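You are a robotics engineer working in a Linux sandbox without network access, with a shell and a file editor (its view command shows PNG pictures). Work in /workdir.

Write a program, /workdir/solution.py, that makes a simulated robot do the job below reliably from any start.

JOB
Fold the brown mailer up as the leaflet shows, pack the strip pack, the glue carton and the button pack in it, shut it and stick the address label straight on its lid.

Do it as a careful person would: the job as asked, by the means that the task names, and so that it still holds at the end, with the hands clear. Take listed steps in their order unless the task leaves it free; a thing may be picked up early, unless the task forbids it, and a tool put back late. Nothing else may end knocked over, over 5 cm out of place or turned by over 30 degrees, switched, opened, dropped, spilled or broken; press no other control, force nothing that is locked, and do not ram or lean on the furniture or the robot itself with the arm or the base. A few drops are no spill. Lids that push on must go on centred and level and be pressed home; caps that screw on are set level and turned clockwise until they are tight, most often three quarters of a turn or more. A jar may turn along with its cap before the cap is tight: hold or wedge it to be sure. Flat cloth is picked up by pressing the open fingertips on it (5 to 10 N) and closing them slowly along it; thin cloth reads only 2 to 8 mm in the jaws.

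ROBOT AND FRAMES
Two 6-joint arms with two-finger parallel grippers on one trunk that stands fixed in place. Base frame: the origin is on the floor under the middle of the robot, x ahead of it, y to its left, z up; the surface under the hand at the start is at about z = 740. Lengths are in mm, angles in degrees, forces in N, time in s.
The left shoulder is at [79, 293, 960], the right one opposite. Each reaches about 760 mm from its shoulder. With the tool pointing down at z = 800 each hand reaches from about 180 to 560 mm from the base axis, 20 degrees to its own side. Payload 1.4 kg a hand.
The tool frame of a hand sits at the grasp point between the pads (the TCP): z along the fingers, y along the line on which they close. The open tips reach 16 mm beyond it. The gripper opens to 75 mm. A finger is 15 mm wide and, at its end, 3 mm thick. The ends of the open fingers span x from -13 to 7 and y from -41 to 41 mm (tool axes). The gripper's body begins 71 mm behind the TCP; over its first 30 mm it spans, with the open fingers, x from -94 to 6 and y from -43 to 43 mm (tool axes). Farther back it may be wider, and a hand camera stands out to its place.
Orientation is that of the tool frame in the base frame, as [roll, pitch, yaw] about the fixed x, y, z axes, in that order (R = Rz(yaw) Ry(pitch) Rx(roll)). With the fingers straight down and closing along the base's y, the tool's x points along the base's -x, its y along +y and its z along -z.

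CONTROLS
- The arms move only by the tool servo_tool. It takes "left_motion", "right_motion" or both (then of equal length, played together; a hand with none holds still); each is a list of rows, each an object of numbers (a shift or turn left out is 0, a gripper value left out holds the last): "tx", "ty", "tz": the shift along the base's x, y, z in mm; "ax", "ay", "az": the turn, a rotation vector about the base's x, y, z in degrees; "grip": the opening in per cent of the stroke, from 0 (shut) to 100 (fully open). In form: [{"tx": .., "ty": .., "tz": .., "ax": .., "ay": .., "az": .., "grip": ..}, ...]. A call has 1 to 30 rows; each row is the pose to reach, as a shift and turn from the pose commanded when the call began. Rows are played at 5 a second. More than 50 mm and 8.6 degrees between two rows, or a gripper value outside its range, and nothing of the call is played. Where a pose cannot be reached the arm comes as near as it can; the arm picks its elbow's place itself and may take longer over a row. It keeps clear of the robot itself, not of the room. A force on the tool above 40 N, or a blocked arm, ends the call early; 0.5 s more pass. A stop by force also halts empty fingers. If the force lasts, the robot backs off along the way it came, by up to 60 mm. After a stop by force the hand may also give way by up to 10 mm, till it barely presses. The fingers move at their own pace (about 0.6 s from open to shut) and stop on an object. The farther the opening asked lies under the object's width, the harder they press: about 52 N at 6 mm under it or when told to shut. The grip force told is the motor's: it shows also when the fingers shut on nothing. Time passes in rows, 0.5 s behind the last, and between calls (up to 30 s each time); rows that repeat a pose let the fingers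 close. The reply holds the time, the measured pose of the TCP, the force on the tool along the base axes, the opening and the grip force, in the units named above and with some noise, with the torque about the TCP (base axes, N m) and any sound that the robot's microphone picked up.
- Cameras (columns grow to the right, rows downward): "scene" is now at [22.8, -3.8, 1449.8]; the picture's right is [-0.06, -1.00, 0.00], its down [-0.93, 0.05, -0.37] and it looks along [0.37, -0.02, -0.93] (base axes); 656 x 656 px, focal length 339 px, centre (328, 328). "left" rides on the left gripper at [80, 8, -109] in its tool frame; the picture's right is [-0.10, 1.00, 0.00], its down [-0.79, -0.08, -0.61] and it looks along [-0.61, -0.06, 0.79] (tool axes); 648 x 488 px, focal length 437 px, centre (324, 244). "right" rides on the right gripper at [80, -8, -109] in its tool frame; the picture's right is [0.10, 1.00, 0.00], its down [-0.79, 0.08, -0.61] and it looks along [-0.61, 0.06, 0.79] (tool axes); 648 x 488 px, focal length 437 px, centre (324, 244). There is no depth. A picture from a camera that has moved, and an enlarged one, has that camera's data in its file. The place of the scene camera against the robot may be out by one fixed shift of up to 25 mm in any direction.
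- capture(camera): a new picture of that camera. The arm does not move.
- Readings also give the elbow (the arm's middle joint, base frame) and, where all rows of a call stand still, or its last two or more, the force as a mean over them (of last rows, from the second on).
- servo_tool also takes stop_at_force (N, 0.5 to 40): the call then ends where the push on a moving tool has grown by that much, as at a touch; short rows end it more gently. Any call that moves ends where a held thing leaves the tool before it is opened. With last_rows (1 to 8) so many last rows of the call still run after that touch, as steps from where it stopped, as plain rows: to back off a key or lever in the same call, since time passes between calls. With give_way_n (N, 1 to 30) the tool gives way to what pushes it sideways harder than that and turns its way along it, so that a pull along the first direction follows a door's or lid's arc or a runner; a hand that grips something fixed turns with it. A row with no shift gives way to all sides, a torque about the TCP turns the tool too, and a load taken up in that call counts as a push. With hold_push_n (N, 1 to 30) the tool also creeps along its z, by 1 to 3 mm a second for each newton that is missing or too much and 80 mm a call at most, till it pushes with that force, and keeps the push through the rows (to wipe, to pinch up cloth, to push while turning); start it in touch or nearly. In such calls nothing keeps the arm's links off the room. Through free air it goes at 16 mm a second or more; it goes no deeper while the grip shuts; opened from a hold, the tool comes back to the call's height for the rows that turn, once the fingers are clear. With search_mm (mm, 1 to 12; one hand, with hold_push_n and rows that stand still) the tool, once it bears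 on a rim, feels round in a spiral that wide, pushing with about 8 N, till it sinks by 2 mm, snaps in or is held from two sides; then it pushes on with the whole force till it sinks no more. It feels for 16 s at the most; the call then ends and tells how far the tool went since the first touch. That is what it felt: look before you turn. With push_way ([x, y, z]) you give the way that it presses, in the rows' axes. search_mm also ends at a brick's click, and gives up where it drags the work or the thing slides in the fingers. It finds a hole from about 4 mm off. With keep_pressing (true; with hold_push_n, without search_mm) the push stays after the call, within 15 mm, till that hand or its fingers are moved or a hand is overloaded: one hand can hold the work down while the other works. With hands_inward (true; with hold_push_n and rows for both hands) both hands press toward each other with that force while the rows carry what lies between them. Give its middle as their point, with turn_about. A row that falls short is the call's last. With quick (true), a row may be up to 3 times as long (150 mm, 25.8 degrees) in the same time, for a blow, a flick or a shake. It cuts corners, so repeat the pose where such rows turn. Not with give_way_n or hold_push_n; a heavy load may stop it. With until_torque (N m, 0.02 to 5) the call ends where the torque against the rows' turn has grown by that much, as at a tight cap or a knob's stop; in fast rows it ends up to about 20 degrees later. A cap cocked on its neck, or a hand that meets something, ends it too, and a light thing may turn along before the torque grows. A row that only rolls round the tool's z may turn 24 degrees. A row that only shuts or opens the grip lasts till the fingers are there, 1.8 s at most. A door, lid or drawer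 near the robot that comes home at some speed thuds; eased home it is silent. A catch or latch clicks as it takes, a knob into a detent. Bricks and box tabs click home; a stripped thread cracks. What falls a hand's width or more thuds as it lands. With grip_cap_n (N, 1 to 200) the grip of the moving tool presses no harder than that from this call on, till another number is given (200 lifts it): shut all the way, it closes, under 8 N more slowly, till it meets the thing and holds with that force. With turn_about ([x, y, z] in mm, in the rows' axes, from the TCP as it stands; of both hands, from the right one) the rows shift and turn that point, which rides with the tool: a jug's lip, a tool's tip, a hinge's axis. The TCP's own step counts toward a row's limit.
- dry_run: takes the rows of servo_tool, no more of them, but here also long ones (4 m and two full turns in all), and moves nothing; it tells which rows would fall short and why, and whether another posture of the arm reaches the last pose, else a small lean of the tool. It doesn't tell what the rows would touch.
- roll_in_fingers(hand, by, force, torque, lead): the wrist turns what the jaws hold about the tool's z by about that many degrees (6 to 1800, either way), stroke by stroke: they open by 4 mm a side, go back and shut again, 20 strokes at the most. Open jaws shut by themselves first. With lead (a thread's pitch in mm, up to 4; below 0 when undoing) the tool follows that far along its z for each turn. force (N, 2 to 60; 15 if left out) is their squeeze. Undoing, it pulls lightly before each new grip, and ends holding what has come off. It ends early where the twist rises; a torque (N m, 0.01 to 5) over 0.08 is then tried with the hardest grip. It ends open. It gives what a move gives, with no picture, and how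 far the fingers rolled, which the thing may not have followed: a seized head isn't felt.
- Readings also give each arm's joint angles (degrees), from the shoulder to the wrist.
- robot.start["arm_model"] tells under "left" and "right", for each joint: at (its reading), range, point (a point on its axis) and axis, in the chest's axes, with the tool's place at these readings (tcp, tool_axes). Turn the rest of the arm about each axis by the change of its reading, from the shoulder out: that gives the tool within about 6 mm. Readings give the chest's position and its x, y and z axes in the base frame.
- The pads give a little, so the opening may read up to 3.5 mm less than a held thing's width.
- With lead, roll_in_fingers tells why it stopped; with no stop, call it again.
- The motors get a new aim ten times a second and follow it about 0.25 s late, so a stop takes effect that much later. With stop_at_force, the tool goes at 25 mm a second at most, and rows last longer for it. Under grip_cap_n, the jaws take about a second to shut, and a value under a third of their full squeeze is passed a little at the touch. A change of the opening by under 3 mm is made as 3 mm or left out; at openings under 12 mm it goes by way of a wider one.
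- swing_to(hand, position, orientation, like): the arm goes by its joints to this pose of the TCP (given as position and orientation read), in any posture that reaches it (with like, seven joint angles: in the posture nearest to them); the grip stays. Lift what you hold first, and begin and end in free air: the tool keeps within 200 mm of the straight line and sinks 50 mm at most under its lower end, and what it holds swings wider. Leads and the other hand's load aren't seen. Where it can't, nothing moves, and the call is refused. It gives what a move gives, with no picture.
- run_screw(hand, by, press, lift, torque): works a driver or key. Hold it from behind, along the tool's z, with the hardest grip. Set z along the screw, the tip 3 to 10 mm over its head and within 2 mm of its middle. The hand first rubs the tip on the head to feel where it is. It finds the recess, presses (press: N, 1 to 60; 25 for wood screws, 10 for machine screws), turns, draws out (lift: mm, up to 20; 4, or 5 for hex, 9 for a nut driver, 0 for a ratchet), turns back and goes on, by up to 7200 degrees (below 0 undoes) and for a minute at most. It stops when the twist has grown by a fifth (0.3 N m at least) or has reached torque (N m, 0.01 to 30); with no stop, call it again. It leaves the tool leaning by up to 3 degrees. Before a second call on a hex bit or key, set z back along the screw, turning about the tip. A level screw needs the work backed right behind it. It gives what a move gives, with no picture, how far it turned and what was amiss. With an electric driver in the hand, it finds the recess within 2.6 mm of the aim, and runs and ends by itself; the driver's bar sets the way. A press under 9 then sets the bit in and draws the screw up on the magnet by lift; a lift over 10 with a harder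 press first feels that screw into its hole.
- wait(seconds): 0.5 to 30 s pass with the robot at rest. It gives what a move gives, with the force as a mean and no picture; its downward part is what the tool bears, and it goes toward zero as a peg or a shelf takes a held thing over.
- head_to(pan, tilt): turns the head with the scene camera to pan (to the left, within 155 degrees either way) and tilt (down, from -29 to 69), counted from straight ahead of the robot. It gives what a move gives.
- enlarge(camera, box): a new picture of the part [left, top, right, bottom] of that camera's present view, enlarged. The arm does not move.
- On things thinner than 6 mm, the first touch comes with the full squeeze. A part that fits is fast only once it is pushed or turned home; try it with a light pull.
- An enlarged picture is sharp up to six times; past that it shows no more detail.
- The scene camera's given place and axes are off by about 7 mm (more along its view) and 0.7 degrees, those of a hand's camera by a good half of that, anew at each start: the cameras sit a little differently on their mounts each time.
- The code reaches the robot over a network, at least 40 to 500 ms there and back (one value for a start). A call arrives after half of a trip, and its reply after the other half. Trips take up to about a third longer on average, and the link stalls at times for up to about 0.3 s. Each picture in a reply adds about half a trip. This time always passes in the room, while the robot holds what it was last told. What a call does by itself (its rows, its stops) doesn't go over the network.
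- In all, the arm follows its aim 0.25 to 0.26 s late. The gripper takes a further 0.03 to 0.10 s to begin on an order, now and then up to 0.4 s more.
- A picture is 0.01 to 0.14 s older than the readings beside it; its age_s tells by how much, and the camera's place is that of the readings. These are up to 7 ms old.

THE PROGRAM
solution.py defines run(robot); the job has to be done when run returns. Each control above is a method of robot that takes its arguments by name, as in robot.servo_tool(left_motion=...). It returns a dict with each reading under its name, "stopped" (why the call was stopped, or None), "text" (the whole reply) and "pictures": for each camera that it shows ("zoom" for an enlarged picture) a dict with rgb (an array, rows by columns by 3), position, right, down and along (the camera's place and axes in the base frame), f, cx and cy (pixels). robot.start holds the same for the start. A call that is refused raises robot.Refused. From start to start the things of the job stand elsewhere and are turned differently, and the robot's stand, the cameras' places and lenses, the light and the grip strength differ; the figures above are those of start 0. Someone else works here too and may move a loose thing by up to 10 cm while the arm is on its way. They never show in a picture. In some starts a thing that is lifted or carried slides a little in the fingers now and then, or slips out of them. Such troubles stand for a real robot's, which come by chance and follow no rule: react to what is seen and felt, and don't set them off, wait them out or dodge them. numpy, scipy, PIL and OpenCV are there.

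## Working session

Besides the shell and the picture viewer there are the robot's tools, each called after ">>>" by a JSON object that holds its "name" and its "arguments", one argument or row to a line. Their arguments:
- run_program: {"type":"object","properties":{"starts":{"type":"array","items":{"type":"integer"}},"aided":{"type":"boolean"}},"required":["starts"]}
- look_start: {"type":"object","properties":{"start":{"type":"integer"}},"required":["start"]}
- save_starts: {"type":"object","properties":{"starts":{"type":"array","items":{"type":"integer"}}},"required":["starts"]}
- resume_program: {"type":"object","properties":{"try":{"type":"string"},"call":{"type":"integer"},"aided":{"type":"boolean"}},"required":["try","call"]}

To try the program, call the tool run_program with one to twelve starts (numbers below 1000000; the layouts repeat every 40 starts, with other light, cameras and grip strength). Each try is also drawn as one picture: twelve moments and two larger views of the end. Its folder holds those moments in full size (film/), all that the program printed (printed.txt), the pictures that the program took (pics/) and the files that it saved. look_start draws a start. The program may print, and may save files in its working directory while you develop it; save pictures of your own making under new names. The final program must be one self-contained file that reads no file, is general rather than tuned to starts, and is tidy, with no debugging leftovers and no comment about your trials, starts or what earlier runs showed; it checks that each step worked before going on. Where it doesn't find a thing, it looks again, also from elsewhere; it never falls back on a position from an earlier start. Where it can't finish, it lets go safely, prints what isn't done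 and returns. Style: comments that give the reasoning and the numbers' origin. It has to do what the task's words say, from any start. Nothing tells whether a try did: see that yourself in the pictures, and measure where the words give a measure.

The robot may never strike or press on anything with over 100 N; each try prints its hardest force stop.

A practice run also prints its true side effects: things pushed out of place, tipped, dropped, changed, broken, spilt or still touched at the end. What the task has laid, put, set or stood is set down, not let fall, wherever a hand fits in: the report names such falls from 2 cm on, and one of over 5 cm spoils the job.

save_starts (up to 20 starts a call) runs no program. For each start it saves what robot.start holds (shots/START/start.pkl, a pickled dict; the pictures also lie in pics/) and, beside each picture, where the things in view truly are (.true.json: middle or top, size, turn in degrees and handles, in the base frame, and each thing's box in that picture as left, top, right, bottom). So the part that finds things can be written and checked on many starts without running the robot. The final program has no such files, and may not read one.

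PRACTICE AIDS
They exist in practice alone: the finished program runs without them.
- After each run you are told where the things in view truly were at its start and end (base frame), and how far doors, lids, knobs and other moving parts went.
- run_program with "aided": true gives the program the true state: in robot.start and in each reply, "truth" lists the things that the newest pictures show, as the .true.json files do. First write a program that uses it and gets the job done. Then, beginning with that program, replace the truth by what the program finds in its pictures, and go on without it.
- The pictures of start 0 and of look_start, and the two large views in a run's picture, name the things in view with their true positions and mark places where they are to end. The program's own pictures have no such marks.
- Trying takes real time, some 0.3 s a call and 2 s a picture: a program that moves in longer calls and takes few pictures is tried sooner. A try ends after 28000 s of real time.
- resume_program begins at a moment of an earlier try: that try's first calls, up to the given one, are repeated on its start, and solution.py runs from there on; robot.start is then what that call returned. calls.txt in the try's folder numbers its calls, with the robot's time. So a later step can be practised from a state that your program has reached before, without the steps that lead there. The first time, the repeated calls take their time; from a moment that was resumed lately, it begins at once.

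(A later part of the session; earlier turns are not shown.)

```bash
cd /workdir; head -12 runs/004_start0/printed.txt | cut -c1-900; cat runs/004_start0/calls.txt; ls runs/004_start0/pics; cat > side.py <<'E'
import sys
from PIL import Image
out=sys.argv[1]; n=int(sys.argv[2]); sc=float(sys.argv[3]); ims=[Image.open(f).convert('RGB') for f in sys.argv[4:]]
ims=[i.resize((int(i.width*sc),int(i.height*sc)),Image.LANCZOS) for i in ims]
w=max(i.width for i in ims);h=max(i.height for i in ims)
W=Image.new('RGB',(w*n,h*((len(ims)+n-1)//n)))
for k,i in enumerate(ims): W.paste(i,(k%n*w,k//n*h))
W.save(out)
E
python3 side.py v/a.png 3 1 runs/004_start0/pics/00[1-9]_left.png
```

```text
['Refused', 'start']
dict_keys(['stopped', 'text', 'left hand would fall short', 'pictures'])
left hand would fall short: row 2 (row 2: joint 4 at its end (1 is at the shoulder); short by 329.0 mm and 0.0 degrees; no clear posture reaches the last pose from here)
dict_keys(['stopped', 'text', 't', 'left_position', 'left_orientation', 'left_force', 'left_ft_torque', 'left_finger_gap', 'left_grasp_force', 'left_joint angles', 'left_elbow', 'right_position', 'right_orientation', 'right_force', 'right_ft_torque', 'right_finger_gap', 'right_grasp_force', 'right_joint angles', 'right_elbow', "left joints allow a turn about the tool's z of", 'chest position', 'chest axes', 'head pan, tilt', 'pictures']) dict_keys([])
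t: 1.8
left_position: [352.6, 67.7, 952.5]
left_orientation: [-179.5, 1.7, 178.2]
left_force: [-8.8, 7.9, -4.3]
left_ft_torque: [-0.05, -0.11, -0.11]
left_finger_gap: 75.0
left_grasp_force: 0.0
left_joint angles: [35.0, 29.6, 0.0, 73.1, 75.6, 90.5, 33.2]
1 0.2 s dry_run
2 1.8 s servo_tool
3 3.5 s wait
4 5.0 s servo_tool
5 6.2 s swing_to
6 6.4 s capture
7 8.1 s servo_tool
8 8.3 s capture
9 15.8 s servo_tool
10 17.6 s wait
11 17.9 s capture
12 19.3 s head_to
000_left.json
000_left.png
000_right.json
000_right.png
000_scene.json
000_scene.png
007_left.json
007_left.png
009_left.json
009_left.png
013_left.json
013_left.png
```

View /workdir/v/a.png

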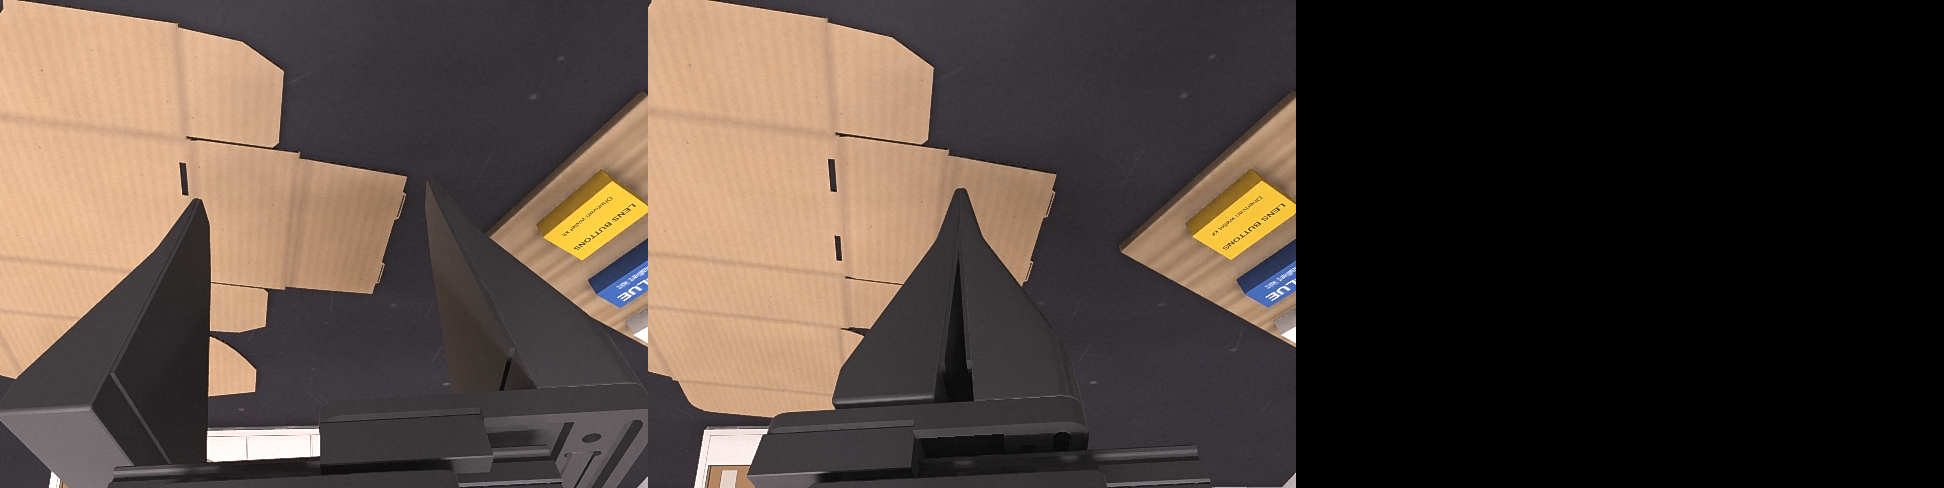

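```bash
cd /workdir; mkdir -p dev; cat > dev/kin.py <<'E'
import numpy as np, pickle, time
from scipy.spatial.transform import Rotation as Ro
SIDES=('left','right')
def rv(v): return Ro.from_rotvec(np.radians(np.asarray(v,float))).as_matrix()
def rvec(R): return np.degrees(Ro.from_matrix(R).as_rotvec())
def Rz(a): return rv([0,0,a])
def Ry(a): return rv([0,a,0])
def Rx(a): return rv([a,0,0])
def eul(o): return Ro.from_euler('xyz',o,degrees=True).as_matrix()
def T(p,R=None):
    M=np.eye(4); M[:3,3]=p
    if R is not None: M[:3,:3]=R
    return M
inv=np.linalg.inv
DOWN=np.diag([-1.,1,-1])
J6=[0,1,3,4,5,6]
class Chain:
    def __init__(s,m,chest=(0,0,960.1)):
        s.at=np.array(m['at'])[J6]; s.lim=np.array(m['range'])[J6]; s.pt=np.array(m['point'])[J6]+chest
        s.ax=np.array(m['axis'])[J6]; s.ax/=np.linalg.norm(s.ax,axis=1)[:,None]
        u,_,vt=np.linalg.svd(np.array(m['tool_axes']).T)
        s.home=T(np.array(m['tcp'])+chest,u@vt)
        s.K=[np.array([[0,-a[2],a[1]],[a[2],0,-a[0]],[-a[1],a[0],0]]) for a in s.ax]; s.KK=[k@k for k in s.K]
    def fk(s,q,full=False):
        R=np.eye(3); p=np.zeros(3); P=[];A=[];F=[]
        for i,d in enumerate(np.radians(q-s.at)):
            P.append(R@s.pt[i]+p); A.append(R@s.ax[i])
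            R=R@(np.eye(3)+np.sin(d)*s.K[i]+(1-np.cos(d))*s.KK[i]); p=P[-1]-R@s.pt[i]
        M=T(p,R)@s.home
        return (M,np.array(P),np.array(A)) if full else M
    def jac(s,q):
        M,P,A=s.fk(q,True)
        return M,np.vstack([np.cross(A,M[:3,3]-P).T*np.pi/180,A.T])
    def ik(s,G,q0,margin=1):
        q=np.array(q0,float); W=np.array([1,1,1,3,3,3.])
        for _ in range(60):
            M,J=s.jac(q); e=np.r_[G[:3,3]-M[:3,3],rvec(G[:3,:3]@M[:3,:3].T)]*W
            if np.linalg.norm(e)<.05: break
            J=J*W[:,None]; d=np.linalg.solve(J.T@J+.02*np.eye(6),J.T@e)
            q=np.clip(q+d*min(1,25/np.abs(d).max()),s.lim[:,0]+margin,s.lim[:,1]-margin)
        return q,np.linalg.norm(e)
def camT(p): 
    u,_,vt=np.linalg.svd(np.array([p['right'],p['down'],p['along']],float).T)
    return T(p['position'],u@vt)
E
cat > dev/bot0.py <<'E'
class Bot:
    def __init__(s,robot):
        s.r=robot; s.last=robot.start; s.log=[]
        s.ch={h:Chain(robot.start['arm_model'][h],robot.start['chest position']) for h in SIDES}
        s.cmd={h:s.pose(h) for h in SIDES}
    def pose(s,h): return T(s.last[h+'_position'],eul(s.last[h+'_orientation']))
    def q(s,h): return np.array(s.last[h+'_joint angles'])[J6]
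    def go(s,h,G,step=30,turn=7,grip=None,hold=0,**kw):
        A=s.cmd[h]; d=G[:3,3]-A[:3,3]; w=rvec(G[:3,:3]@A[:3,:3].T)
        n=int(max(1,np.ceil(np.linalg.norm(d)/step),np.ceil(np.linalg.norm(w)/turn)))
        k0=0
        while k0<n:
            ks=list(range(k0+1,min(n,k0+28)+1))
            if ks[-1]==n: ks+=[n]*hold
            rows=[dict(zip(['tx','ty','tz','ax','ay','az'],map(float,np.r_[d,w]*(k-k0)/n))) for k in ks]
            if grip is not None: rows[0]['grip']=grip
            s.last=s.r.servo_tool(**{h+'_motion':rows},**kw); k0=ks[-1]
            if s.last['stopped']: print('STOP',s.last['stopped'])
        s.cmd[h]=G
    def snap(s,c,**tag):
        p=s.r.capture(camera=c)['pictures'][c]
        s.log.append(dict(cam=c,pic=p,read={k:v for k,v in s.last.items() if k not in('text','pictures')},cmd=dict(s.cmd),**tag)); return p
E
cat > dev/e1.py <<'E'
def run(robot):
    b=Bot(robot); rng=np.random.default_rng(0); t0=time.time()
    park={'left':T([250,450,960],DOWN),'right':T([250,-450,960],DOWN)}
    for h in SIDES: b.go(h,park[h],step=45)
    for box in ([200,130,470,400],):
        b.log.append(dict(cam='zoom',pic=robot.enlarge(camera='scene',box=box)['pictures']['zoom']))
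    for h,sg in zip(SIDES,(1,-1)):
        b.go(h,T([330,100*sg,900],DOWN),step=45)
        n=0
        while n<26:
            yaw=-sg*45+rng.uniform(-85,85); R=Rz(yaw)@Ry(rng.uniform(-35,25))@Rx(rng.uniform(-25,25))@DOWN
            G=T([rng.uniform(260,470),sg*rng.uniform(-60,190),rng.uniform(800,900)],R)
            q,e=b.ch[h].ik(G,b.q(h),6)
            if e>.2: continue
            b.go(h,G,step=rng.choice([15,40]),grip=100 if n%5 else 0); b.last=robot.wait(seconds=.5); b.snap(h); n+=1
        b.go(h,T([330,100*sg,920],DOWN),step=45); b.go(h,park[h],step=45)
    pickle.dump(dict(log=b.log,start=robot.start),open('log.pkl','wb')); print(time.time()-t0,b.last['t'])
E
cat dev/kin.py dev/bot0.py dev/e1.py > solution.py
```

```text
(no output)
```

>>> {"name": "run_program", "arguments": {
  "starts": [36],
  "aided": true
}}

```text
start 36: the program ran to its end; ended at 243 s after 165 calls; force stops 0; side effects: none; picture: runs/005_start36/film.png
truly, at the start (base frame, mm): brown mailer middle [365.0, -1.0, 741.0], turned -83.0 degrees; strip pack middle [617.0, 342.0, 757.0], turned -90.0 degrees; brown mailer inside top [369.0, 0.0, 743.0], turned -83.0 degrees; glue carton middle [542.0, 343.0, 757.0], turned -90.0 degrees; button pack middle [467.0, 343.0, 757.0], turned -90.0 degrees; address label middle [374.0, -343.0, 815.0], turned -82.0 degrees; brown mailer right front ear middle [280.0, -147.0, 741.0], turned to -0.0 degrees (shut 90.0, open 0.0); brown mailer right outer wall middle [382.0, -145.0, 741.0], turned to 0.0 degrees (shut 90.0, open 0.0); brown mailer front wall middle [263.0, -13.0, 741.0], turned to 0.0 degrees (shut 90.0, open 0.0); brown mailer right wall top middle [387.0, -184.0, 741.0], turned to 0.0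 degrees (shut 90.0, open 0.0); brown mailer right inner wall middle [391.0, -223.0, 741.0], turned to 0.0 degrees (shut 90.0, open 0.0); brown mailer right back ear middle [482.0, -123.0, 741.0], turned to 0.0 degrees (shut 90.0, open 0.0); brown mailer back wall middle [467.0, 11.0, 741.0], turned to -0.0 degrees (shut 90.0, open 0.0); brown mailer left front ear middle [248.0, 121.0, 741.0], turned to -0.0 degrees (shut 90.0, open 0.0); label feeder middle [406.0, -338.0, 777.0], turned -82.0 degrees; brown mailer left outer wall middle [348.0, 143.0, 741.0], turned to 0.0 degrees (shut 90.0, open 0.0)
truly, at the end (base frame, mm): brown mailer middle [365.0, -1.0, 741.0], turned -83.0 degrees; strip pack middle [617.0, 342.0, 757.0], turned -90.0 degrees; brown mailer inside top [369.0, 0.0, 743.0], turned -83.0 degrees; glue carton middle [542.0, 343.0, 757.0], turned -90.0 degrees; button pack middle [467.0, 343.0, 757.0], turned -90.0 degrees; address label middle [374.0, -343.0, 815.0], turned -82.0 degrees; label feeder middle [406.0, -338.0, 777.0], turned -82.0 degrees; brown mailer right inner wall middle [391.0, -223.0, 741.0], turned to 0.0 degrees (shut 90.0, open 0.0); brown mailer left inner wall middle [338.0, 222.0, 741.0], turned to 0.0 degrees (shut 90.0, open 0.0); brown mailer left front ear middle [248.0, 121.0, 741.0], turned to -0.0 degrees (shut 90.0, open 0.0); brown mailer left wall top middle [343.0, 183.0, 741.0], turned to 0.0 degrees (shut 90.0, open 0.0); brown mailer right wall top middle [387.0, -184.0, 741.0], turned to 0.0 degrees (shut 90.0, open 0.0); brown mailer right front ear middle [280.0, -147.0, 741.0], turned to -0.0 degrees (shut 90.0, open 0.0); brown mailer left outer wall middle [348.0, 143.0, 741.0], turned to 0.0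 degrees (shut 90.0, open 0.0); brown mailer right outer wall middle [382.0, -145.0, 741.0], turned to 0.0 degrees (shut 90.0, open 0.0); brown mailer left back ear middle [450.0, 145.0, 741.0], turned to 0.0 degrees (shut 90.0, open 0.0)
truly, parts that move: brown mailer right front ear turns from 90 (shut) to 0 (open) degrees: -0 at the start, -0 to -0 on the way, -0 at the end; brown mailer right outer wall turns from 90 (shut) to 0 (open) degrees: 0 at the start, 0 to 0 on the way, 0 at the end; brown mailer front wall turns from 90 (shut) to 0 (open) degrees: 0 at the start, 0 to 0 on the way, 0 at the end; brown mailer right wall top turns from 90 (shut) to 0 (open) degrees: 0 at the start, 0 to 0 on the way, 0 at the end; brown mailer right inner wall turns from 90 (shut) to 0 (open) degrees: 0 at the start, 0 to 0 on the way, 0 at the end; brown mailer right back ear turns from 90 (shut) to 0 (open) degrees: 0 at the start, 0 to 0 on the way, 0 at the end; brown mailer back wall turns from 90 (shut) to 0 (open) degrees: -0 at the start, -0 to -0 on the way, -0 at the end; brown mailer left front ear turns from 90 (shut) to 0 (open) degrees: -0 at the start, -0 to -0 on the way, -0 at the end
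193.16267657279968 242.4
```

```bash
cd /workdir; python3 side.py v/a.png 6 0.42 $(ls runs/005_start36/pics/*_left.png | sed -n 2,25p)
```

```text
(no output)
```

View /workdir/v/a.png

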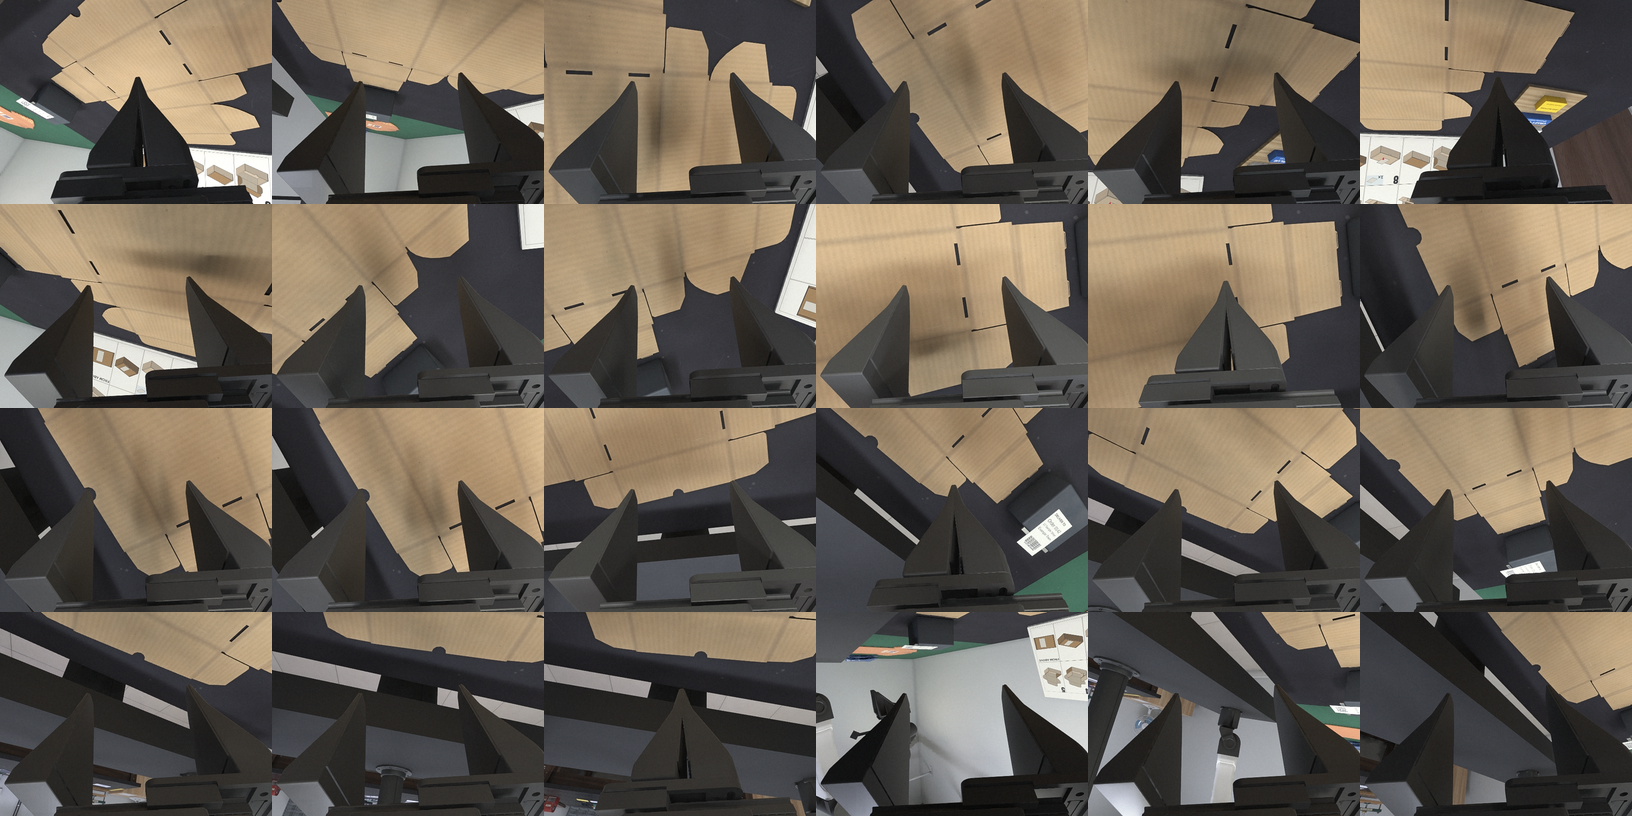

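```bash
cd /workdir; cat > an1.py <<'E'
import sys; sys.path.insert(0,'dev')
from kin import *
np.set_printoptions(precision=1,suppress=True,linewidth=200)
D=pickle.load(open(sys.argv[1]+'/log.pkl','rb'))
for l in D['log'][1:]:
    h=l['cam']; r=l['read']; ch=Chain(D['start']['arm_model'][h]); M=T(r[h+'_position'],eul(r[h+'_orientation'])); C=l['cmd'][h]
    q=np.array(r[h+'_joint angles'])[J6]; F=ch.fk(q)
    print(h[0],C[:3,3],M[:3,3]-C[:3,3],rvec(M[:3,:3]@C[:3,:3].T),'fk',F[:3,3]-M[:3,3],q.round(0),r[h+'_force'])
E
python3 an1.py runs/005_start36 | head -32
```

```text
l [263.5 143.3 891.3] [ 0.1  0.4 -0.2] [1.2 1.1 0.6] fk [ 0.3  0.3 -0. ] [ 23.  -7. 134.  34.  68.   2.] [5.5, -3.3, 1.6]
l [400.8 101.8 861.5] [-1.   0.4  1.9] [ 0.6 -0.7  0.6] fk [ 0.1 -0.4 -0.3] [ 20.  25. 104.  35.  56. -39.] [-9.8, 1.8, -0.8]
l [404.  102.6 868.8] [-0.3  0.7  2.5] [-1.4  0.2 -0.5] fk [-0.2  0.4  0.2] [ 44.  51.  66.  76. 120. -23.] [-8.2, 9.3, -0.8]
l [325.2  61.5 888.9] [ 2.2  3.9 -5.7] [2.  0.6 1.1] fk [-0.2  0.3  0.2] [ 51.  31.  89.  65.  98. -55.] [6.9, -8.6, -1.1]
l [327.6  88.6 833.8] [-5.6 -0.2 -7.4] [ 0.7  2.2 -1.4] fk [-0.1  0.2  0.1] [ 39.  26. 108.  46. 103.  66.] [5.3, -6.3, -2.2]
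l [277.6 148.2 878.7] [ 7.5 -8.5 -1.5] [-1.3 -0.2  1.2] fk [-0.2  0.4  0. ] [ 40.   5. 123.  47. 111.  63.] [5.2, -4.2, 0.1]
l [345.  -10.4 809.1] [-2.9  8.2  1.7] [0.8 0.5 1.3] fk [0.3 0.2 0.1] [ 43.  25. 120.   6.  90.  45.] [-4.5, 4.5, 2.8]
l [463.3 -56.3 886.4] [ 1.1 -0.4  9.9] [-1.9 -0.3  1.1] fk [-0.   0.1 -0.2] [ 51.  56.  47.  61. 107. -62.] [-7.9, 11.3, -2.1]
l [464.3 162.5 882.2] [   2.2 -181.3   14.3] [  26.9  -39.6 -124.3] fk [0.  0.4 0. ] [ 46.  70.  17.  84. 103. -42.] [-3.0, 2.6, 1.3]
l [315.9  74.7 844.3] [  50.3 -143.4    3.2] [ 18.   -5.6 -76.8] fk [-0.2 -0.3 -0. ] [  62.   32.  108.   16.  112. -117.] [4.2, -7.6, -2.9]
l [462.9  80.6 825.9] [ -96.6 -149.2   21.6] [ 11.  -47.1 -51.4] fk [ 0.2 -0.1 -0.2] [  62.   32.  108.   16.  112. -117.] [1.6, -6.4, -3.9]
l [320.5  86.5 855.4] [ -36.6 -155.8   28.9] [ 62.7  10.3 -99.4] fk [0.5 0.1 0.2] [ 70.  61.  42.  87. 115. -20.] [-5.7, 15.4, -1.0]
l [346.7 144.5 862.7] [ -36.9 -157.3    9.1] [  24.7    8.9 -114.1] fk [0.2 0.1 0.3] [ 61.  55.  54.  86. 102. -44.] [7.0, -11.4, -0.9]
l [347.2 147.5 801. ] [ -39.7 -159.1   71.4] [  24.    64.8 -120.7] fk [ 0.  -0.2  0.2] [ 61.  55.  54.  86. 102. -43.] [0.3, -0.2, -0.6]
l [317.5 115.7 894.4] [ -32.6 -147.6   55.6] [  50.2  -21.8 -109.7] fk [-0.5 -0.4  0.1] [  67.   19.   94.   63.  104. -117.] [3.2, -7.9, 1.8]
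l [350.3  62.2 897.6] [ -42.7 -139.8   66.4] [  49.2   15.9 -126.8] fk [-0.2  0.1 -0.4] [ 65.  47.  44.  86. 101. -56.] [-6.5, 15.0, -6.4]
l [441.3 160.3 851.1] [ -42.  -135.6   54.4] [  17.    -7.5 -133.9] fk [ 0.   0.  -0.3] [ 42.  39.  68.  74.  84. -93.] [7.0, -5.9, 2.4]
l [444.8 143.1 866.8] [ -47.1 -129.8   52.4] [  23.6   -3.8 -134.9] fk [0.  0.  0.3] [ 43.  39.  65.  70.  83. -58.] [-4.5, 5.2, -2.3]
l [343.1 167.6 856.1] [ -19.4 -143.1   49. ] [ -36.   -13.5 -120.7] fk [ 0.3 -0.3  0.1] [  43.   39.   70.   87.   69. -103.] [8.4, -4.9, 0.1]
l [278.7 185.5 857.1] [  18.5 -155.8   49.5] [ -6.   20.5 -65.8] fk [-0.  -0.1  0.4] [  48.   34.   78.   86.   76. -117.] [7.5, -8.1, 2.4]
l [383.9  19.9 818.8] [-80.6  -4.9  95.7] [ 13.   41.6 -35.4] fk [-0.3 -0.1 -0. ] [  50.   34.   75.   86.   79. -117.] [-5.9, 7.7, -0.8]
l [273.2 121.5 808.8] [-70.7 -16.5 102.3] [-19.1 -35.2 -43.3] fk [-0.1  0.  -0.2] [ 49. -57. 172.   2.  84.   2.] [5.5, -2.3, 2.2]
l [409.3  55.1 850.7] [-111.7    5.9   83.5] [-41.3  26.8  -5.8] fk [-0.3 -0.1 -0.3] [ 31.  31.  83.  86.  46. -90.] [-9.1, 4.9, -1.8]
l [361.1 143.4 860.3] [-111.3    4.5   78.3] [-33.7  33.1 -17.6] fk [ 0.1 -0.2  0.2] [ 35.  -2. 115.  70.  70. -85.] [6.5, -1.6, 3.3]
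l [348.8 159.4 808.7] [-106.5   -1.3   86. ] [  9.8 -47.6 -11.2] fk [-0.   0.   0.4] [ 47. -31. 151.  30. 115.  65.] [1.7, 2.0, 2.5]
l [432.4 185.5 884.4] [-112.2    1.2   79.4] [  4.3 -39.2 -28.6] fk [0.1 0.1 0.1] [ 44. -36. 155.   1. 129.  11.] [1.4, -6.2, 2.9]
r [ 321.7 -131.9  857.1] [-0.6 -0.2  2.6] [-0.6 -1.6 -0.4] fk [ 0.   0.3 -0. ] [31. 39. 85. 73. 84. -9.] [-7.5, -4.6, -0.6]
r [350.  -45.9 858.6] [-3.6 -1.7 -7.2] [-0.8  2.   1. ] fk [ 0.1 -0.1 -0.1] [ 44.  16. 118.  18.  99.  14.] [6.8, 5.4, -0.7]
r [ 433.  -164.2  858.3] [ 0.8 -4.5  2.5] [-0.6 -1.6  1.2] fk [-0.1 -0.2 -0.3] [10. 53. 61. 79. 73. 27.] [-12.5, -1.8, -0.8]
r [ 371.8 -143.3  899.7] [-4.8  0.6 -7.3] [-0.   2.4 -1.4] fk [ 0.2 -0.2  0.3] [ 27.  38.  76.  81.  78. -54.] [9.9, 3.7, 1.3]
r [418.1 -49.8 858.8] [-2.2 -1.4 -6. ] [-0.3  1.7  0.6] fk [-0.1  0.1  0.4] [ 38.  31.  95.  34. 102.  17.] [6.9, 3.4, -0.1]
r [441.2 -81.1 848.4] [  0.4   0.6 -11.1] [-1.3  0.9 -1. ] fk [-0.3  0.1  0. ] [ 33.  30. 101.  27.  87. -46.] [6.7, 5.6, -1.8]
```

```bash
cd /workdir
python3 - <<'E'
from PIL import Image
import glob
f=sorted(glob.glob('/workdir/runs/005_start36/pics/*_left.png'))
a=Image.open(f[4]).crop((200,0,520,240)).resize((960,720),Image.LANCZOS)
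b=Image.open(f[11]).crop((328,0,648,240)).resize((960,720),Image.LANCZOS)
W=Image.new('RGB',(1920,720));W.paste(a,(0,0));W.paste(b,(960,0));W.save('/workdir/v/a.png')
E
```

```text
(no output)
```

View /workdir/v/a.png

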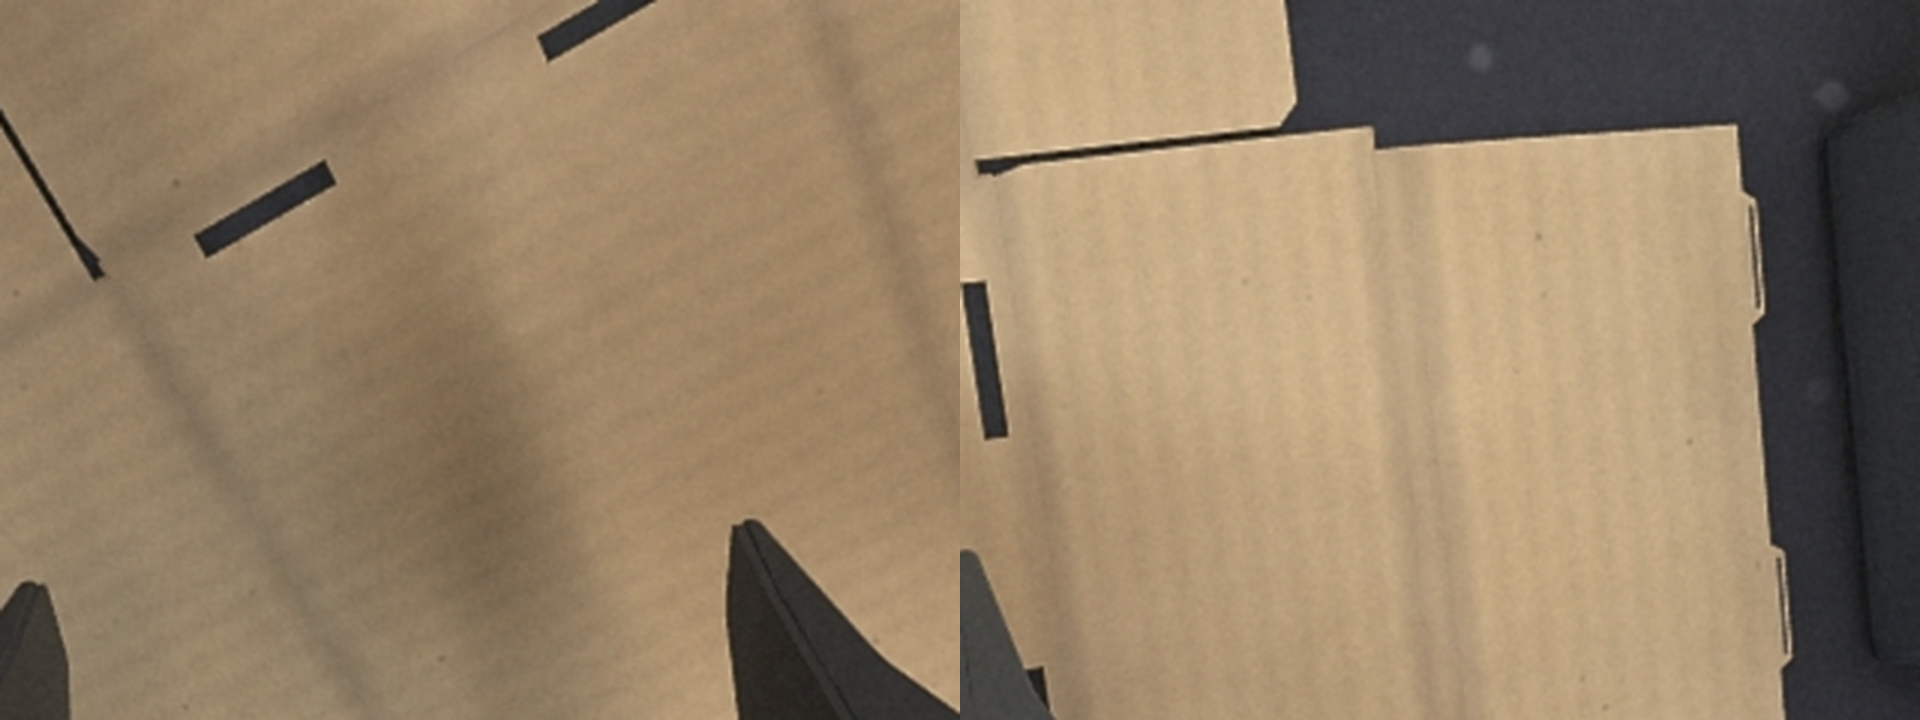

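```bash
cd /workdir; cat > fit0.py <<'E'
import sys; sys.path.insert(0,'dev')
from kin import *
import cv2
from scipy.optimize import least_squares
from scipy.ndimage import map_coordinates
np.set_printoptions(precision=1,suppress=True,linewidth=200)
HALF=[(-128,0),(-129.5,5.5),(-133.5,9.5),(-139,11),(-139,105),(-137.5,105),(-134.5,142),(-121.5,166),(-73,166),(-69.5,163),(-68,163),(-68,181.3),(-64.2,181.3),(-61.3,258),(61.3,258),(64.2,181.3),(68,181.3),(68,163),(69.5,163),(73,166),(121.5,166),(134.5,142),(137.5,105),(139.6,105),(139.6,97.6),(142,97.6),(143.5,108),(148,119),(157,131),(172,145),(195,161.5),(240,161.5),(263,97.6),(269.1,97.6),(269.1,93),(315,93),(326,90),(334,82),(336.5,71),(336.5,0)]
def outline(H=HALF):
    H=np.array(H,float); return np.vstack([H,(H[1:-1]*[1,-1])[::-1]])
SL=[np.array([(a*21.5,b*99.2),(a*49,b*99.2),(a*49,b*103.6),(a*21.5,b*103.6)]) for a in(1,-1) for b in (1,-1)]
def samples(poly,hole=False,step=4):
    P=[];N=[];I=[]
    area=np.sum(poly[:,0]*np.roll(poly[:,1],-1)-poly[:,1]*np.roll(poly[:,0],-1))
    for i,(a,b) in enumerate(zip(poly,np.roll(poly,-1,0))):
        L=np.linalg.norm(b-a)
        if L<4.2: continue
        d=(b-a)/L; n=np.array([d[1],-d[0]])*np.sign(area)*(-1 if hole else 1); k=max(1,int(L/step))
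        for t in (np.arange(k)+.5)/k: P.append(a+t*(b-a)); N.append(n); I.append((i,t))
    return np.array(P),np.array(N),np.array(I)
def brown(rgb):
    x=cv2.GaussianBlur(rgb.astype('f'),(0,0),.7); return x[...,0]-x[...,2]+.15*x[...,0]
def proj(C,p,P):
    X=(P-C[:3,3])@C[:3,:3]; return X[:,:2]/np.maximum(X[:,2:],1)*p['f']+[p['cx'],p['cy']],X[:,2]
def pert(C,x): return C@T(x[:3],rv(x[3:]))
ALL=[samples(outline())]+[samples(s,True) for s in SL]
P2=np.vstack([a[0] for a in ALL]); N2=np.vstack([a[1] for a in ALL])
P3=np.c_[P2,np.full(len(P2),2.8)]; N3=np.c_[N2,np.zeros(len(P2))]
def fit(p,C,ranges=(45,30,20,12,6,4,3)):
    B=brown(p['rgb']); H,W=B.shape; C0=C; x=np.zeros(6)
    for r in ranges:
        C=pert(C0,x); uv,z=proj(C,p,P3); t=proj(C,p,P3+np.cross(N3,[0,0,1]))[0]-uv; n=np.c_[t[:,1],-t[:,0]]; n/=np.linalg.norm(n,axis=1)[:,None]+1e-9
        n*=np.sign(np.sum(n*(proj(C,p,P3+N3)[0]-uv),1))[:,None]
        ok=(z>40)&(uv[:,0]>3)&(uv[:,0]<W-3)&(uv[:,1]>3)&(uv[:,1]<H-3)
        if 'mask' in p: ok&=~p['mask'][np.clip(uv[:,1].astype(int),0,H-1),np.clip(uv[:,0].astype(int),0,W-1)]
        s=np.arange(-r,r+.1,.5); Q=uv[:,None]+s[None,:,None]*n[:,None]-.5
        V=map_coordinates(B,[Q[...,1],Q[...,0]],order=1,mode='nearest'); G=V[:,:-2]-V[:,2:]
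        if 'mask' in p: G=G*(map_coordinates(p['mask'].astype('f'),[Q[:,1:-1,1],Q[:,1:-1,0]],order=0,mode='nearest')<.5)
        k=np.clip(np.argmax(np.minimum(G,25)*(1-.3*np.abs(s[1:-1])/r)+G*.01,1),1,G.shape[1]-2); i=np.arange(len(k))
        for _ in range(3): k=np.clip(k+(G[i,k+1]>G[i,k])*1-(G[i,k-1]>G[i,k])*1,1,G.shape[1]-2)
        g=G[i,k]; d=s[1:-1][k]+.5*np.clip((G[i,k-1]-G[i,k+1])/(2*(G[i,k-1]-2*g+G[i,k+1])-1e-6),-1,1)
        ok&=g>8; tgt=uv+d[:,None]*n
        if ok.sum()<30: return None
        f=lambda x: np.r_[np.sum((proj(pert(C0,x),p,P3[ok])[0]-tgt[ok])*n[ok],1),x*np.array([.1]*3+[.3]*3)*r/10]
        o=least_squares(f,x,loss='cauchy',f_scale=r/5); x=o.x
    res=f(x)[:-6]; J=o.jac[:-6]
    return dict(C=pert(C0,x),res=res,ok=ok,tgt=tgt,n=n,inl=np.mean(abs(res)<1),cov=np.linalg.inv(J.T@J+1e-6*np.eye(6)))
if __name__=='__main__':
    D=pickle.load(open(sys.argv[1]+'/log.pkl','rb')); M=T([365,-1,740],Rz(7))
    out=[]
    for h in SIDES:
      for op in (0,1):
        L=[l for l in D['log'] if l['cam']==h and (l['read'][h+'_finger_gap']>30)==op]
        mx=np.max([brown(l['pic']['rgb']) for l in L],0); m=cv2.dilate((mx<35).astype('u1'),np.ones((7,7)))>0
        m[:165]=0; m[400:]=1
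        for l in L: l['pic']['mask']=m
    for k,l in enumerate(D['log']):
        C0=inv(M)@camT(l['pic']); best=None
        for d in ([0,0,0],[3,0,0],[-3,0,0],[0,3,0],[0,-3,0]):
            o=fit(l['pic'],pert(C0,np.r_[0,0,0,d]))
            if o and (best is None or o['inl']*o['ok'].sum()>best['inl']*best['ok'].sum()): best=o
        l['fit']=o=best
        if o: print(k,l['cam'],o['ok'].sum(),round(o['inl'],2),o['C'][:3,3]-C0[:3,3],rvec(o['C'][:3,:3]@C0[:3,:3].T),np.sqrt(np.diag(o['cov'])).max().round(1))
    pickle.dump(D,open('v/cal36.pkl','wb'))
E
time python3 fit0.py runs/005_start36
```

```text
0 zoom 538 0.96 [-11.8   6.5   5.6] [ 0.7 -1.   0.2] 1.6
1 left 271 0.99 [-4.1 -8.3  0.3] [-0.1 -1.8  0.6] 0.5
2 left 227 1.0 [-5.5 -6.5  3.8] [ 0.1 -1.8  0.5] 1.3
3 left 141 0.89 [-11.3  -5.8 -10.2] [-1.1 -2.5  0.9] 1.3
4 left 107 0.99 [-11.7  -3.   -5.3] [-1.3 -1.7  1.1] 1.4
5 left 185 0.88 [-1.5 -5.3 -1.9] [-1.1 -1.3  0.5] 0.8
6 left 234 0.93 [-0.5 -7.3 -1.5] [-1.3 -1.5  1.1] 0.8
7 left 186 0.95 [-1.1 -5.6  1. ] [-0.6 -1.2  0.8] 0.5
8 left 136 0.82 [-14.7  -3.   -4.8] [-1.1 -2.1  1. ] 1.8
9 left 162 0.9 [-13.  -10.1  -3.9] [-0.6 -2.2  0.6] 1.5
10 left 98 0.87 [-11.    0.4   0.3] [-0.7 -1.3  0.7] 1.9
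11 left 94 0.89 [-12.5   0.9   0.1] [-0.8 -1.7  0.5] 2.2
12 left 172 0.88 [-12.8  -6.1 -10.8] [-1.3 -1.7  0.6] 1.1
13 left 109 0.99 [-14.2  -6.1  -7.1] [-1.1 -2.1  0.4] 2.4
14 left 104 1.0 [-12.4  -5.4  -6.9] [-1.1 -1.8  0.5] 2.5
15 left 168 1.0 [-16.3   1.2  -2. ] [-1.5 -2.2  0.7] 1.7
16 left 169 0.89 [-17.2  -6.1  -5.2] [-1.1 -1.9  0.4] 2.2
17 left 201 0.97 [-10.8  -1.4   0.2] [-0.7 -2.   1. ] 1.1
18 left 210 0.93 [-10.1  -5.7  -0.2] [-0.3 -1.9  0.6] 1.6
19 left 114 0.99 [-8.  -4.8  1.4] [-0.6 -2.4  0.6] 2.4
20 left 84 1.0 [-7.2  1.3 -0.8] [-1.6 -1.6  1.2] 11.0
21 left 92 1.0 [-9.9  0.8  0.4] [-1.6 -2.   1.1] 8.6
22 left 62 1.0 [ -8.2 -13.5   4.3] [-0.9 -1.2  1. ] 23.9
23 left 86 0.99 [-5.  -5.8  2.5] [-0.1 -2.3  0.5] 2.4
24 left 120 1.0 [-9.8 -6.   5.1] [-0.2 -2.3  0.6] 2.7
25 left 272 0.97 [-2.4 -7.5  3.7] [-1.4 -1.1  0.7] 0.8
27 right 197 0.95 [15.3 -0.8 10.5] [-3.7  3.   3.5] 1.1
28 right 214 0.92 [  8.3 -12.8   1. ] [-6.   3.1  1.8] 0.6
29 right 105 0.85 [13.7  8.3  6.1] [-3.5  4.3  3. ] 2.7
30 right 160 0.94 [14.8 -1.3  7.6] [-3.3  3.2  3.3] 0.9
31 right 172 0.9 [  6.5 -10.3   4.2] [-5.5  3.9  2. ] 0.6
32 right 146 0.97 [ 7.3 -4.6  4.1] [-5.4  3.1  2. ] 0.4
33 right 156 0.95 [12.2 -9.9  4.6] [-4.7  1.2  2.6] 1.2
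34 right 74 0.99 [19.6 -3.3  4.4] [-5.4  3.   3.1] 2.2
35 right 285 0.89 [ 7.  -2.9  2.7] [-4.1  3.6  2.2] 0.3
36 right 69 0.99 [17.2 -5.8  7. ] [-6.2  1.4  3.2] 2.0
37 right 135 1.0 [ 10.4 -10.1   4.4] [-4.8  2.   2.8] 0.7
38 right 91 1.0 [16.8 -4.8  9.4] [-5.3  1.5  3.2] 2.8
39 right 144 0.95 [  5.3 -11.6   3.9] [-6.2  3.3  2.2] 2.1
40 right 190 0.92 [11.3 -4.   6.6] [-3.2  3.8  2.7] 0.5
41 right 56 0.98 [21.6  0.2  9.6] [-4.5  3.8  3.2] 3.3
42 right 123 0.95 [ 12.  -15.3  -0.9] [-6.2  1.6  2.1] 1.1
43 right 73 1.0 [12.6 -1.1  5.4] [-4.   1.7  3.7] 3.7
44 right 87 0.98 [12.4 -6.   6.3] [-4.5  3.5  2.8] 1.2
45 right 100 0.89 [13.6 -3.5  9.1] [-3.5  3.6  3.4] 0.7
46 right 182 0.92 [  7.6 -10.3  -0.2] [-5.4  3.3  2.2] 0.7
47 right 109 0.98 [15.5 -4.1  9.3] [-4.4  2.6  3.4] 1.8
48 right 75 0.92 [23.2 -0.4  8.2] [-4.7  3.9  3.5] 2.7
49 right 123 0.85 [ 9.3  1.3 -0.8] [-4.5  3.7  2.4] 0.6
50 right 142 0.97 [ 11.3 -11.5   3.2] [-6.2  1.7  2. ] 1.2
51 right 62 1.0 [15.8 -5.2  7.8] [-5.5  1.6  2.9] 6.3
52 right 194 0.88 [ 9.9 -6.1  6.9] [-4.7  3.3  2.9] 0.4
real	0m33.590s
user	0m32.162s
sys	0m1.465s
```

```bash
cd /workdir; cat > fit1.py <<'E'
from fit0 import *
import fit0
D=pickle.load(open('v/cal36.pkl','rb')); L=[l for l in D['log'] if l['fit']]
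# residual per outline edge in mm, split by whether the side face is visible
IDX=np.vstack([np.c_[a[2][:,0]+100*k,a[2][:,1]] for k,a in enumerate(ALL)]); n=len(outline())
rows=[]
for l in L:
    o=l['fit'];p=l['pic'];C=o['C'];ok=o['ok']
    d=np.c_[(o['tgt'][ok]-[p['cx'],p['cy']])/p['f'],np.ones(ok.sum())]@C[:3,:3].T
    X=C[:3,3]+d*((2.8-C[2,3])/d[:,2])[:,None]; e=np.sum((X-P3[ok])*N3[ok],1)
    vis=np.sum((C[:3,3]-P3[ok])*N3[ok],1)/(C[2,3])
    rows.append(np.c_[IDX[ok],e,vis])
R=np.vstack(rows); R=R[abs(R[:,2])<3]
for lo,hi in ((-2,-1),(-1,-.5),(-.5,0),(0,.5),(.5,1),(1,2)):
    m=(R[:,3]>lo)&(R[:,3]<hi); print(lo,hi,m.sum(),np.median(R[m&(R[:,0]<100),2]).round(2),np.median(R[m&(R[:,0]>=100),2]).round(2))
for i in range(len(HALF)-1):
    a=R[R[:,0]==i]; b=R[R[:,0]==n-1-i].copy(); b[:,1]=1-b[:,1]; a=np.vstack([a,b])
    if len(a)>5: print(i,HALF[i],HALF[i+1],len(a),np.round([np.median(a[m,2]) for m in (a[:,1]<=.5,a[:,1]>=.5)],2).tolist())
for j in range(4):
    a=R[(R[:,0]>=100)&(R[:,0]%100==j)]; print('slot',j,np.median(a[:,2]).round(2))
E
python3 fit1.py 2>/dev/null
```

```text
-2 -1 1327 -0.0 0.01
-1 -0.5 1882 0.0 0.0
-0.5 0 2199 -0.01 -0.03
0 0.5 1003 0.0 0.04
0.5 1 413 -0.03 0.05
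1 2 296 -0.11 0.18
0 (-128, 0) (-129.5, 5.5) 51 [0.08, 0.08]
1 (-129.5, 5.5) (-133.5, 9.5) 52 [0.15, 0.15]
2 (-133.5, 9.5) (-139, 11) 46 [0.2, 0.2]
3 (-139, 11) (-139, 105) 969 [0.05, 0.04]
5 (-137.5, 105) (-134.5, 142) 315 [-0.31, -0.04]
6 (-134.5, 142) (-121.5, 166) 196 [-0.14, -0.09]
7 (-121.5, 166) (-73, 166) 387 [0.14, 0.29]
8 (-73, 166) (-69.5, 163) 37 [-0.37, -0.37]
10 (-68, 163) (-68, 181.3) 128 [0.06, 0.06]
12 (-64.2, 181.3) (-61.3, 258) 398 [-0.07, -0.18]
13 (-61.3, 258) (61.3, 258) 615 [0.0, 0.29]
14 (61.3, 258) (64.2, 181.3) 529 [-0.26, -0.18]
16 (68, 181.3) (68, 163) 144 [0.02, 0.04]
18 (69.5, 163) (73, 166) 37 [-0.02, -0.02]
19 (73, 166) (121.5, 166) 377 [0.95, 0.99]
20 (121.5, 166) (134.5, 142) 163 [0.31, 0.24]
21 (134.5, 142) (137.5, 105) 258 [0.19, -0.11]
23 (139.6, 105) (139.6, 97.6) 28 [-0.21, -0.21]
25 (142, 97.6) (143.5, 108) 55 [0.13, 0.21]
26 (143.5, 108) (148, 119) 56 [0.05, -0.03]
27 (148, 119) (157, 131) 80 [-0.1, -0.02]
28 (157, 131) (172, 145) 134 [-0.07, -0.13]
29 (172, 145) (195, 161.5) 171 [-0.3, -0.69]
30 (195, 161.5) (240, 161.5) 212 [-0.4, -0.3]
31 (240, 161.5) (263, 97.6) 324 [0.01, -0.15]
32 (263, 97.6) (269.1, 97.6) 23 [0.27, 0.27]
33 (269.1, 97.6) (269.1, 93) 23 [0.2, 0.2]
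34 (269.1, 93) (315, 93) 226 [-0.28, -0.16]
35 (315, 93) (326, 90) 36 [-0.14, -0.14]
36 (326, 90) (334, 82) 34 [-0.3, -0.38]
37 (334, 82) (336.5, 71) 33 [0.03, 0.01]
38 (336.5, 71) (336.5, 0) 338 [0.06, 0.11]
slot 0 -0.04
slot 1 0.25
slot 2 0.13
slot 3 -0.23
```

```bash
cd /workdir; cat > fit2.py <<'E'
from fit0 import *
np.set_printoptions(precision=2,suppress=True,linewidth=200)
D=pickle.load(open('v/cal36.pkl','rb')); 
ch={h:Chain(D['start']['arm_model'][h]) for h in SIDES}
L=[l for l in D['log'] if l['fit'] and l['cam'] in SIDES]
def grav(c,q):
    # gravity torques (Nm) with rough link masses
    M,P,A=c.fk(q,True); pts=[(1,1.2,(P[1]+P[2])/2),(2,.9,(P[2]+P[3])/2),(3,.45,P[4]),(4,.4,P[5]),(5,.75,M[:3,:3]@[-35,0,-100]+M[:3,3])]
    t=np.zeros(6)
    for j,m,x in pts:
        for i in range(j+1): t[i]+=np.cross((x-P[i])/1000,[0,0,-9.81*m])@A[i]
    return t
for l in L:
    h=l['cam'];r=l['read']; l['q']=q=np.array(r[h+'_joint angles'])[J6]; l['M']=T(r[h+'_position'],eul(r[h+'_orientation'])); l['F']=ch[h].fk(q); l['g']=grav(ch[h],q)
    l['Cr']=camT(l['pic']); l['TC']=inv(l['M'])@l['Cr']
    J=ch[h].jac(q)[1]; l['tau']=J[:3].T@r[h+'_force']*180/np.pi/1000+J[3:].T@r[h+'_ft_torque']
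    l['W']=np.linalg.cholesky(np.linalg.inv(l['fit']['cov']+np.diag([.3]*3+[.01]*3))).T
for h in SIDES: print(h,np.mean([l['TC'] for l in L if l['cam']==h],0)[:3].round(4).tolist(),np.std([l['TC'][:3,3] for l in L if l['cam']==h],0))
TC={h:[l['TC'] for l in L if l['cam']==h][3] for h in SIDES}
def model(x,use,show=False):
    Mm=T([365+x[0],-1+x[1],740+x[2]],Rz(7+x[3])); res=[];E=[]
    for l in L:
        h=l['cam']; y=x[4+36*SIDES.index(h):][:36].reshape(6,6)*np.array(use)[:,None]
        dq=y[0]+y[2]*l['g']+y[3]*np.tanh(l['g']/.1)+y[4]*np.tanh(l['tau']/[.5,.5,.5,.1,.1,.1])
        B=T([60,300*(1 if h=='left' else -1),920]); Bx=B@T(y[5,:3],rv(y[5,3:]))@inv(B)
        Tt=Bx@ch[h].fk(l['q']+dq)@inv(l['F'])@l['M']
        C=inv(Mm)@pert(Tt@TC[h],y[1]); d=inv(l['fit']['C'])@C; e=np.r_[d[:3,3],rvec(d[:3,:3])]
        res.append(l['W']@e); tip=inv(TC[h])@[0,0,16,1]; E.append(np.r_[(C@tip-l['fit']['C']@tip)[:3],e[3:]])
    if show: return np.array(E)
    sig=np.r_[1,1,.3,1,np.tile(np.r_[[3]*6,[3]*3,[.5]*3,[.5]*6,[1]*6,[1]*6,[3]*3,[.5]*3],2)]
    return np.r_[np.concatenate(res),x/sig]
good=np.array([np.sqrt(np.diag(l['fit']['cov'])).max()<1.6 for l in L])
for use in ([1,1,0,0,0,0],[1,1,1,0,0,0],[1,1,1,1,0,0],[1,1,1,1,1,0],[1,1,1,1,1,1]):
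    o=least_squares(model,np.zeros(76),args=(use,),max_nfev=6); E=model(o.x,use,True)
    print(use,'cost',round(o.cost),'rms',np.sqrt(np.mean(E[good]**2,0)),o.x[:4])
    if use[3] and not use[5]: print(np.hstack([o.x[4:40].reshape(6,6),o.x[40:].reshape(6,6)])[:5])
E
time python3 fit2.py
```

```text
left [[-0.0976, -0.7873, -0.6088, 80.2278], [0.9952, -0.077, -0.06, 8.21], [0.0003, -0.6117, 0.7911, -108.9955]] [0.36 0.33 0.2 ]
right [[0.0974, -0.7866, -0.6097, 79.9956], [0.9952, 0.0767, 0.0601, -7.7619], [-0.0005, -0.6126, 0.7904, -109.3953]] [0.15 0.16 0.13]
[1, 1, 0, 0, 0, 0] cost 710 rms [1.18 1.7  1.24 0.31 0.31 0.25] [ -5.83 -14.26   0.47  -3.03]
[1, 1, 1, 0, 0, 0] cost 620 rms [1.27 1.62 1.12 0.2  0.26 0.26] [ -5.62 -13.18   0.3   -2.93]
[1, 1, 1, 1, 0, 0] cost 606 rms [1.24 1.55 1.13 0.18 0.25 0.26] [ -5.6  -13.04   0.29  -2.92]
[[ 2.6  -0.22  0.57 -2.34  0.66  0.47 -1.88  0.98 -0.74  3.88  2.18 -1.72]
 [-2.75  4.65  2.45  0.35  0.02  0.2   2.5   2.2  -0.64  0.54 -0.11 -0.35]
 [-0.    0.04 -0.07  0.35 -0.7   0.01  0.   -0.06  0.2   0.69  1.05 -0.01]
 [ 0.   -0.01  0.06  0.04  0.17  0.03  0.    0.11 -0.08 -0.13 -0.21 -0.49]
 [-0.   -0.    0.    0.   -0.    0.    0.    0.    0.    0.    0.    0.  ]]
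[1, 1, 1, 1, 1, 0] cost 563 rms [1.1  1.59 1.06 0.16 0.24 0.26] [ -5.61 -12.77   0.23  -2.85]
[[ 2.61 -0.33  0.27 -2.24  0.65  0.54 -1.82  0.65 -0.88  3.85  2.23 -1.7 ]
 [-2.74  4.4   2.26  0.36  0.07  0.23  2.42  2.23 -0.81  0.54 -0.07 -0.32]
 [ 0.    0.06 -0.02  0.32 -0.69  0.01 -0.   -0.01  0.22  0.7   1.06 -0.  ]
 [ 0.    0.01  0.03  0.02  0.17  0.3   0.    0.07 -0.1  -0.14 -0.2  -0.34]
 [-0.01  0.11 -0.2   0.1   0.02 -0.06  0.09 -0.08 -0.1   0.08 -0.02  0.13]]
[1, 1, 1, 1, 1, 1] cost 230 rms [0.87 1.07 0.71 0.15 0.22 0.19] [-1.45 -1.53  0.06 -1.46]
real	0m48.183s
user	0m50.750s
sys	0m0.233s
```

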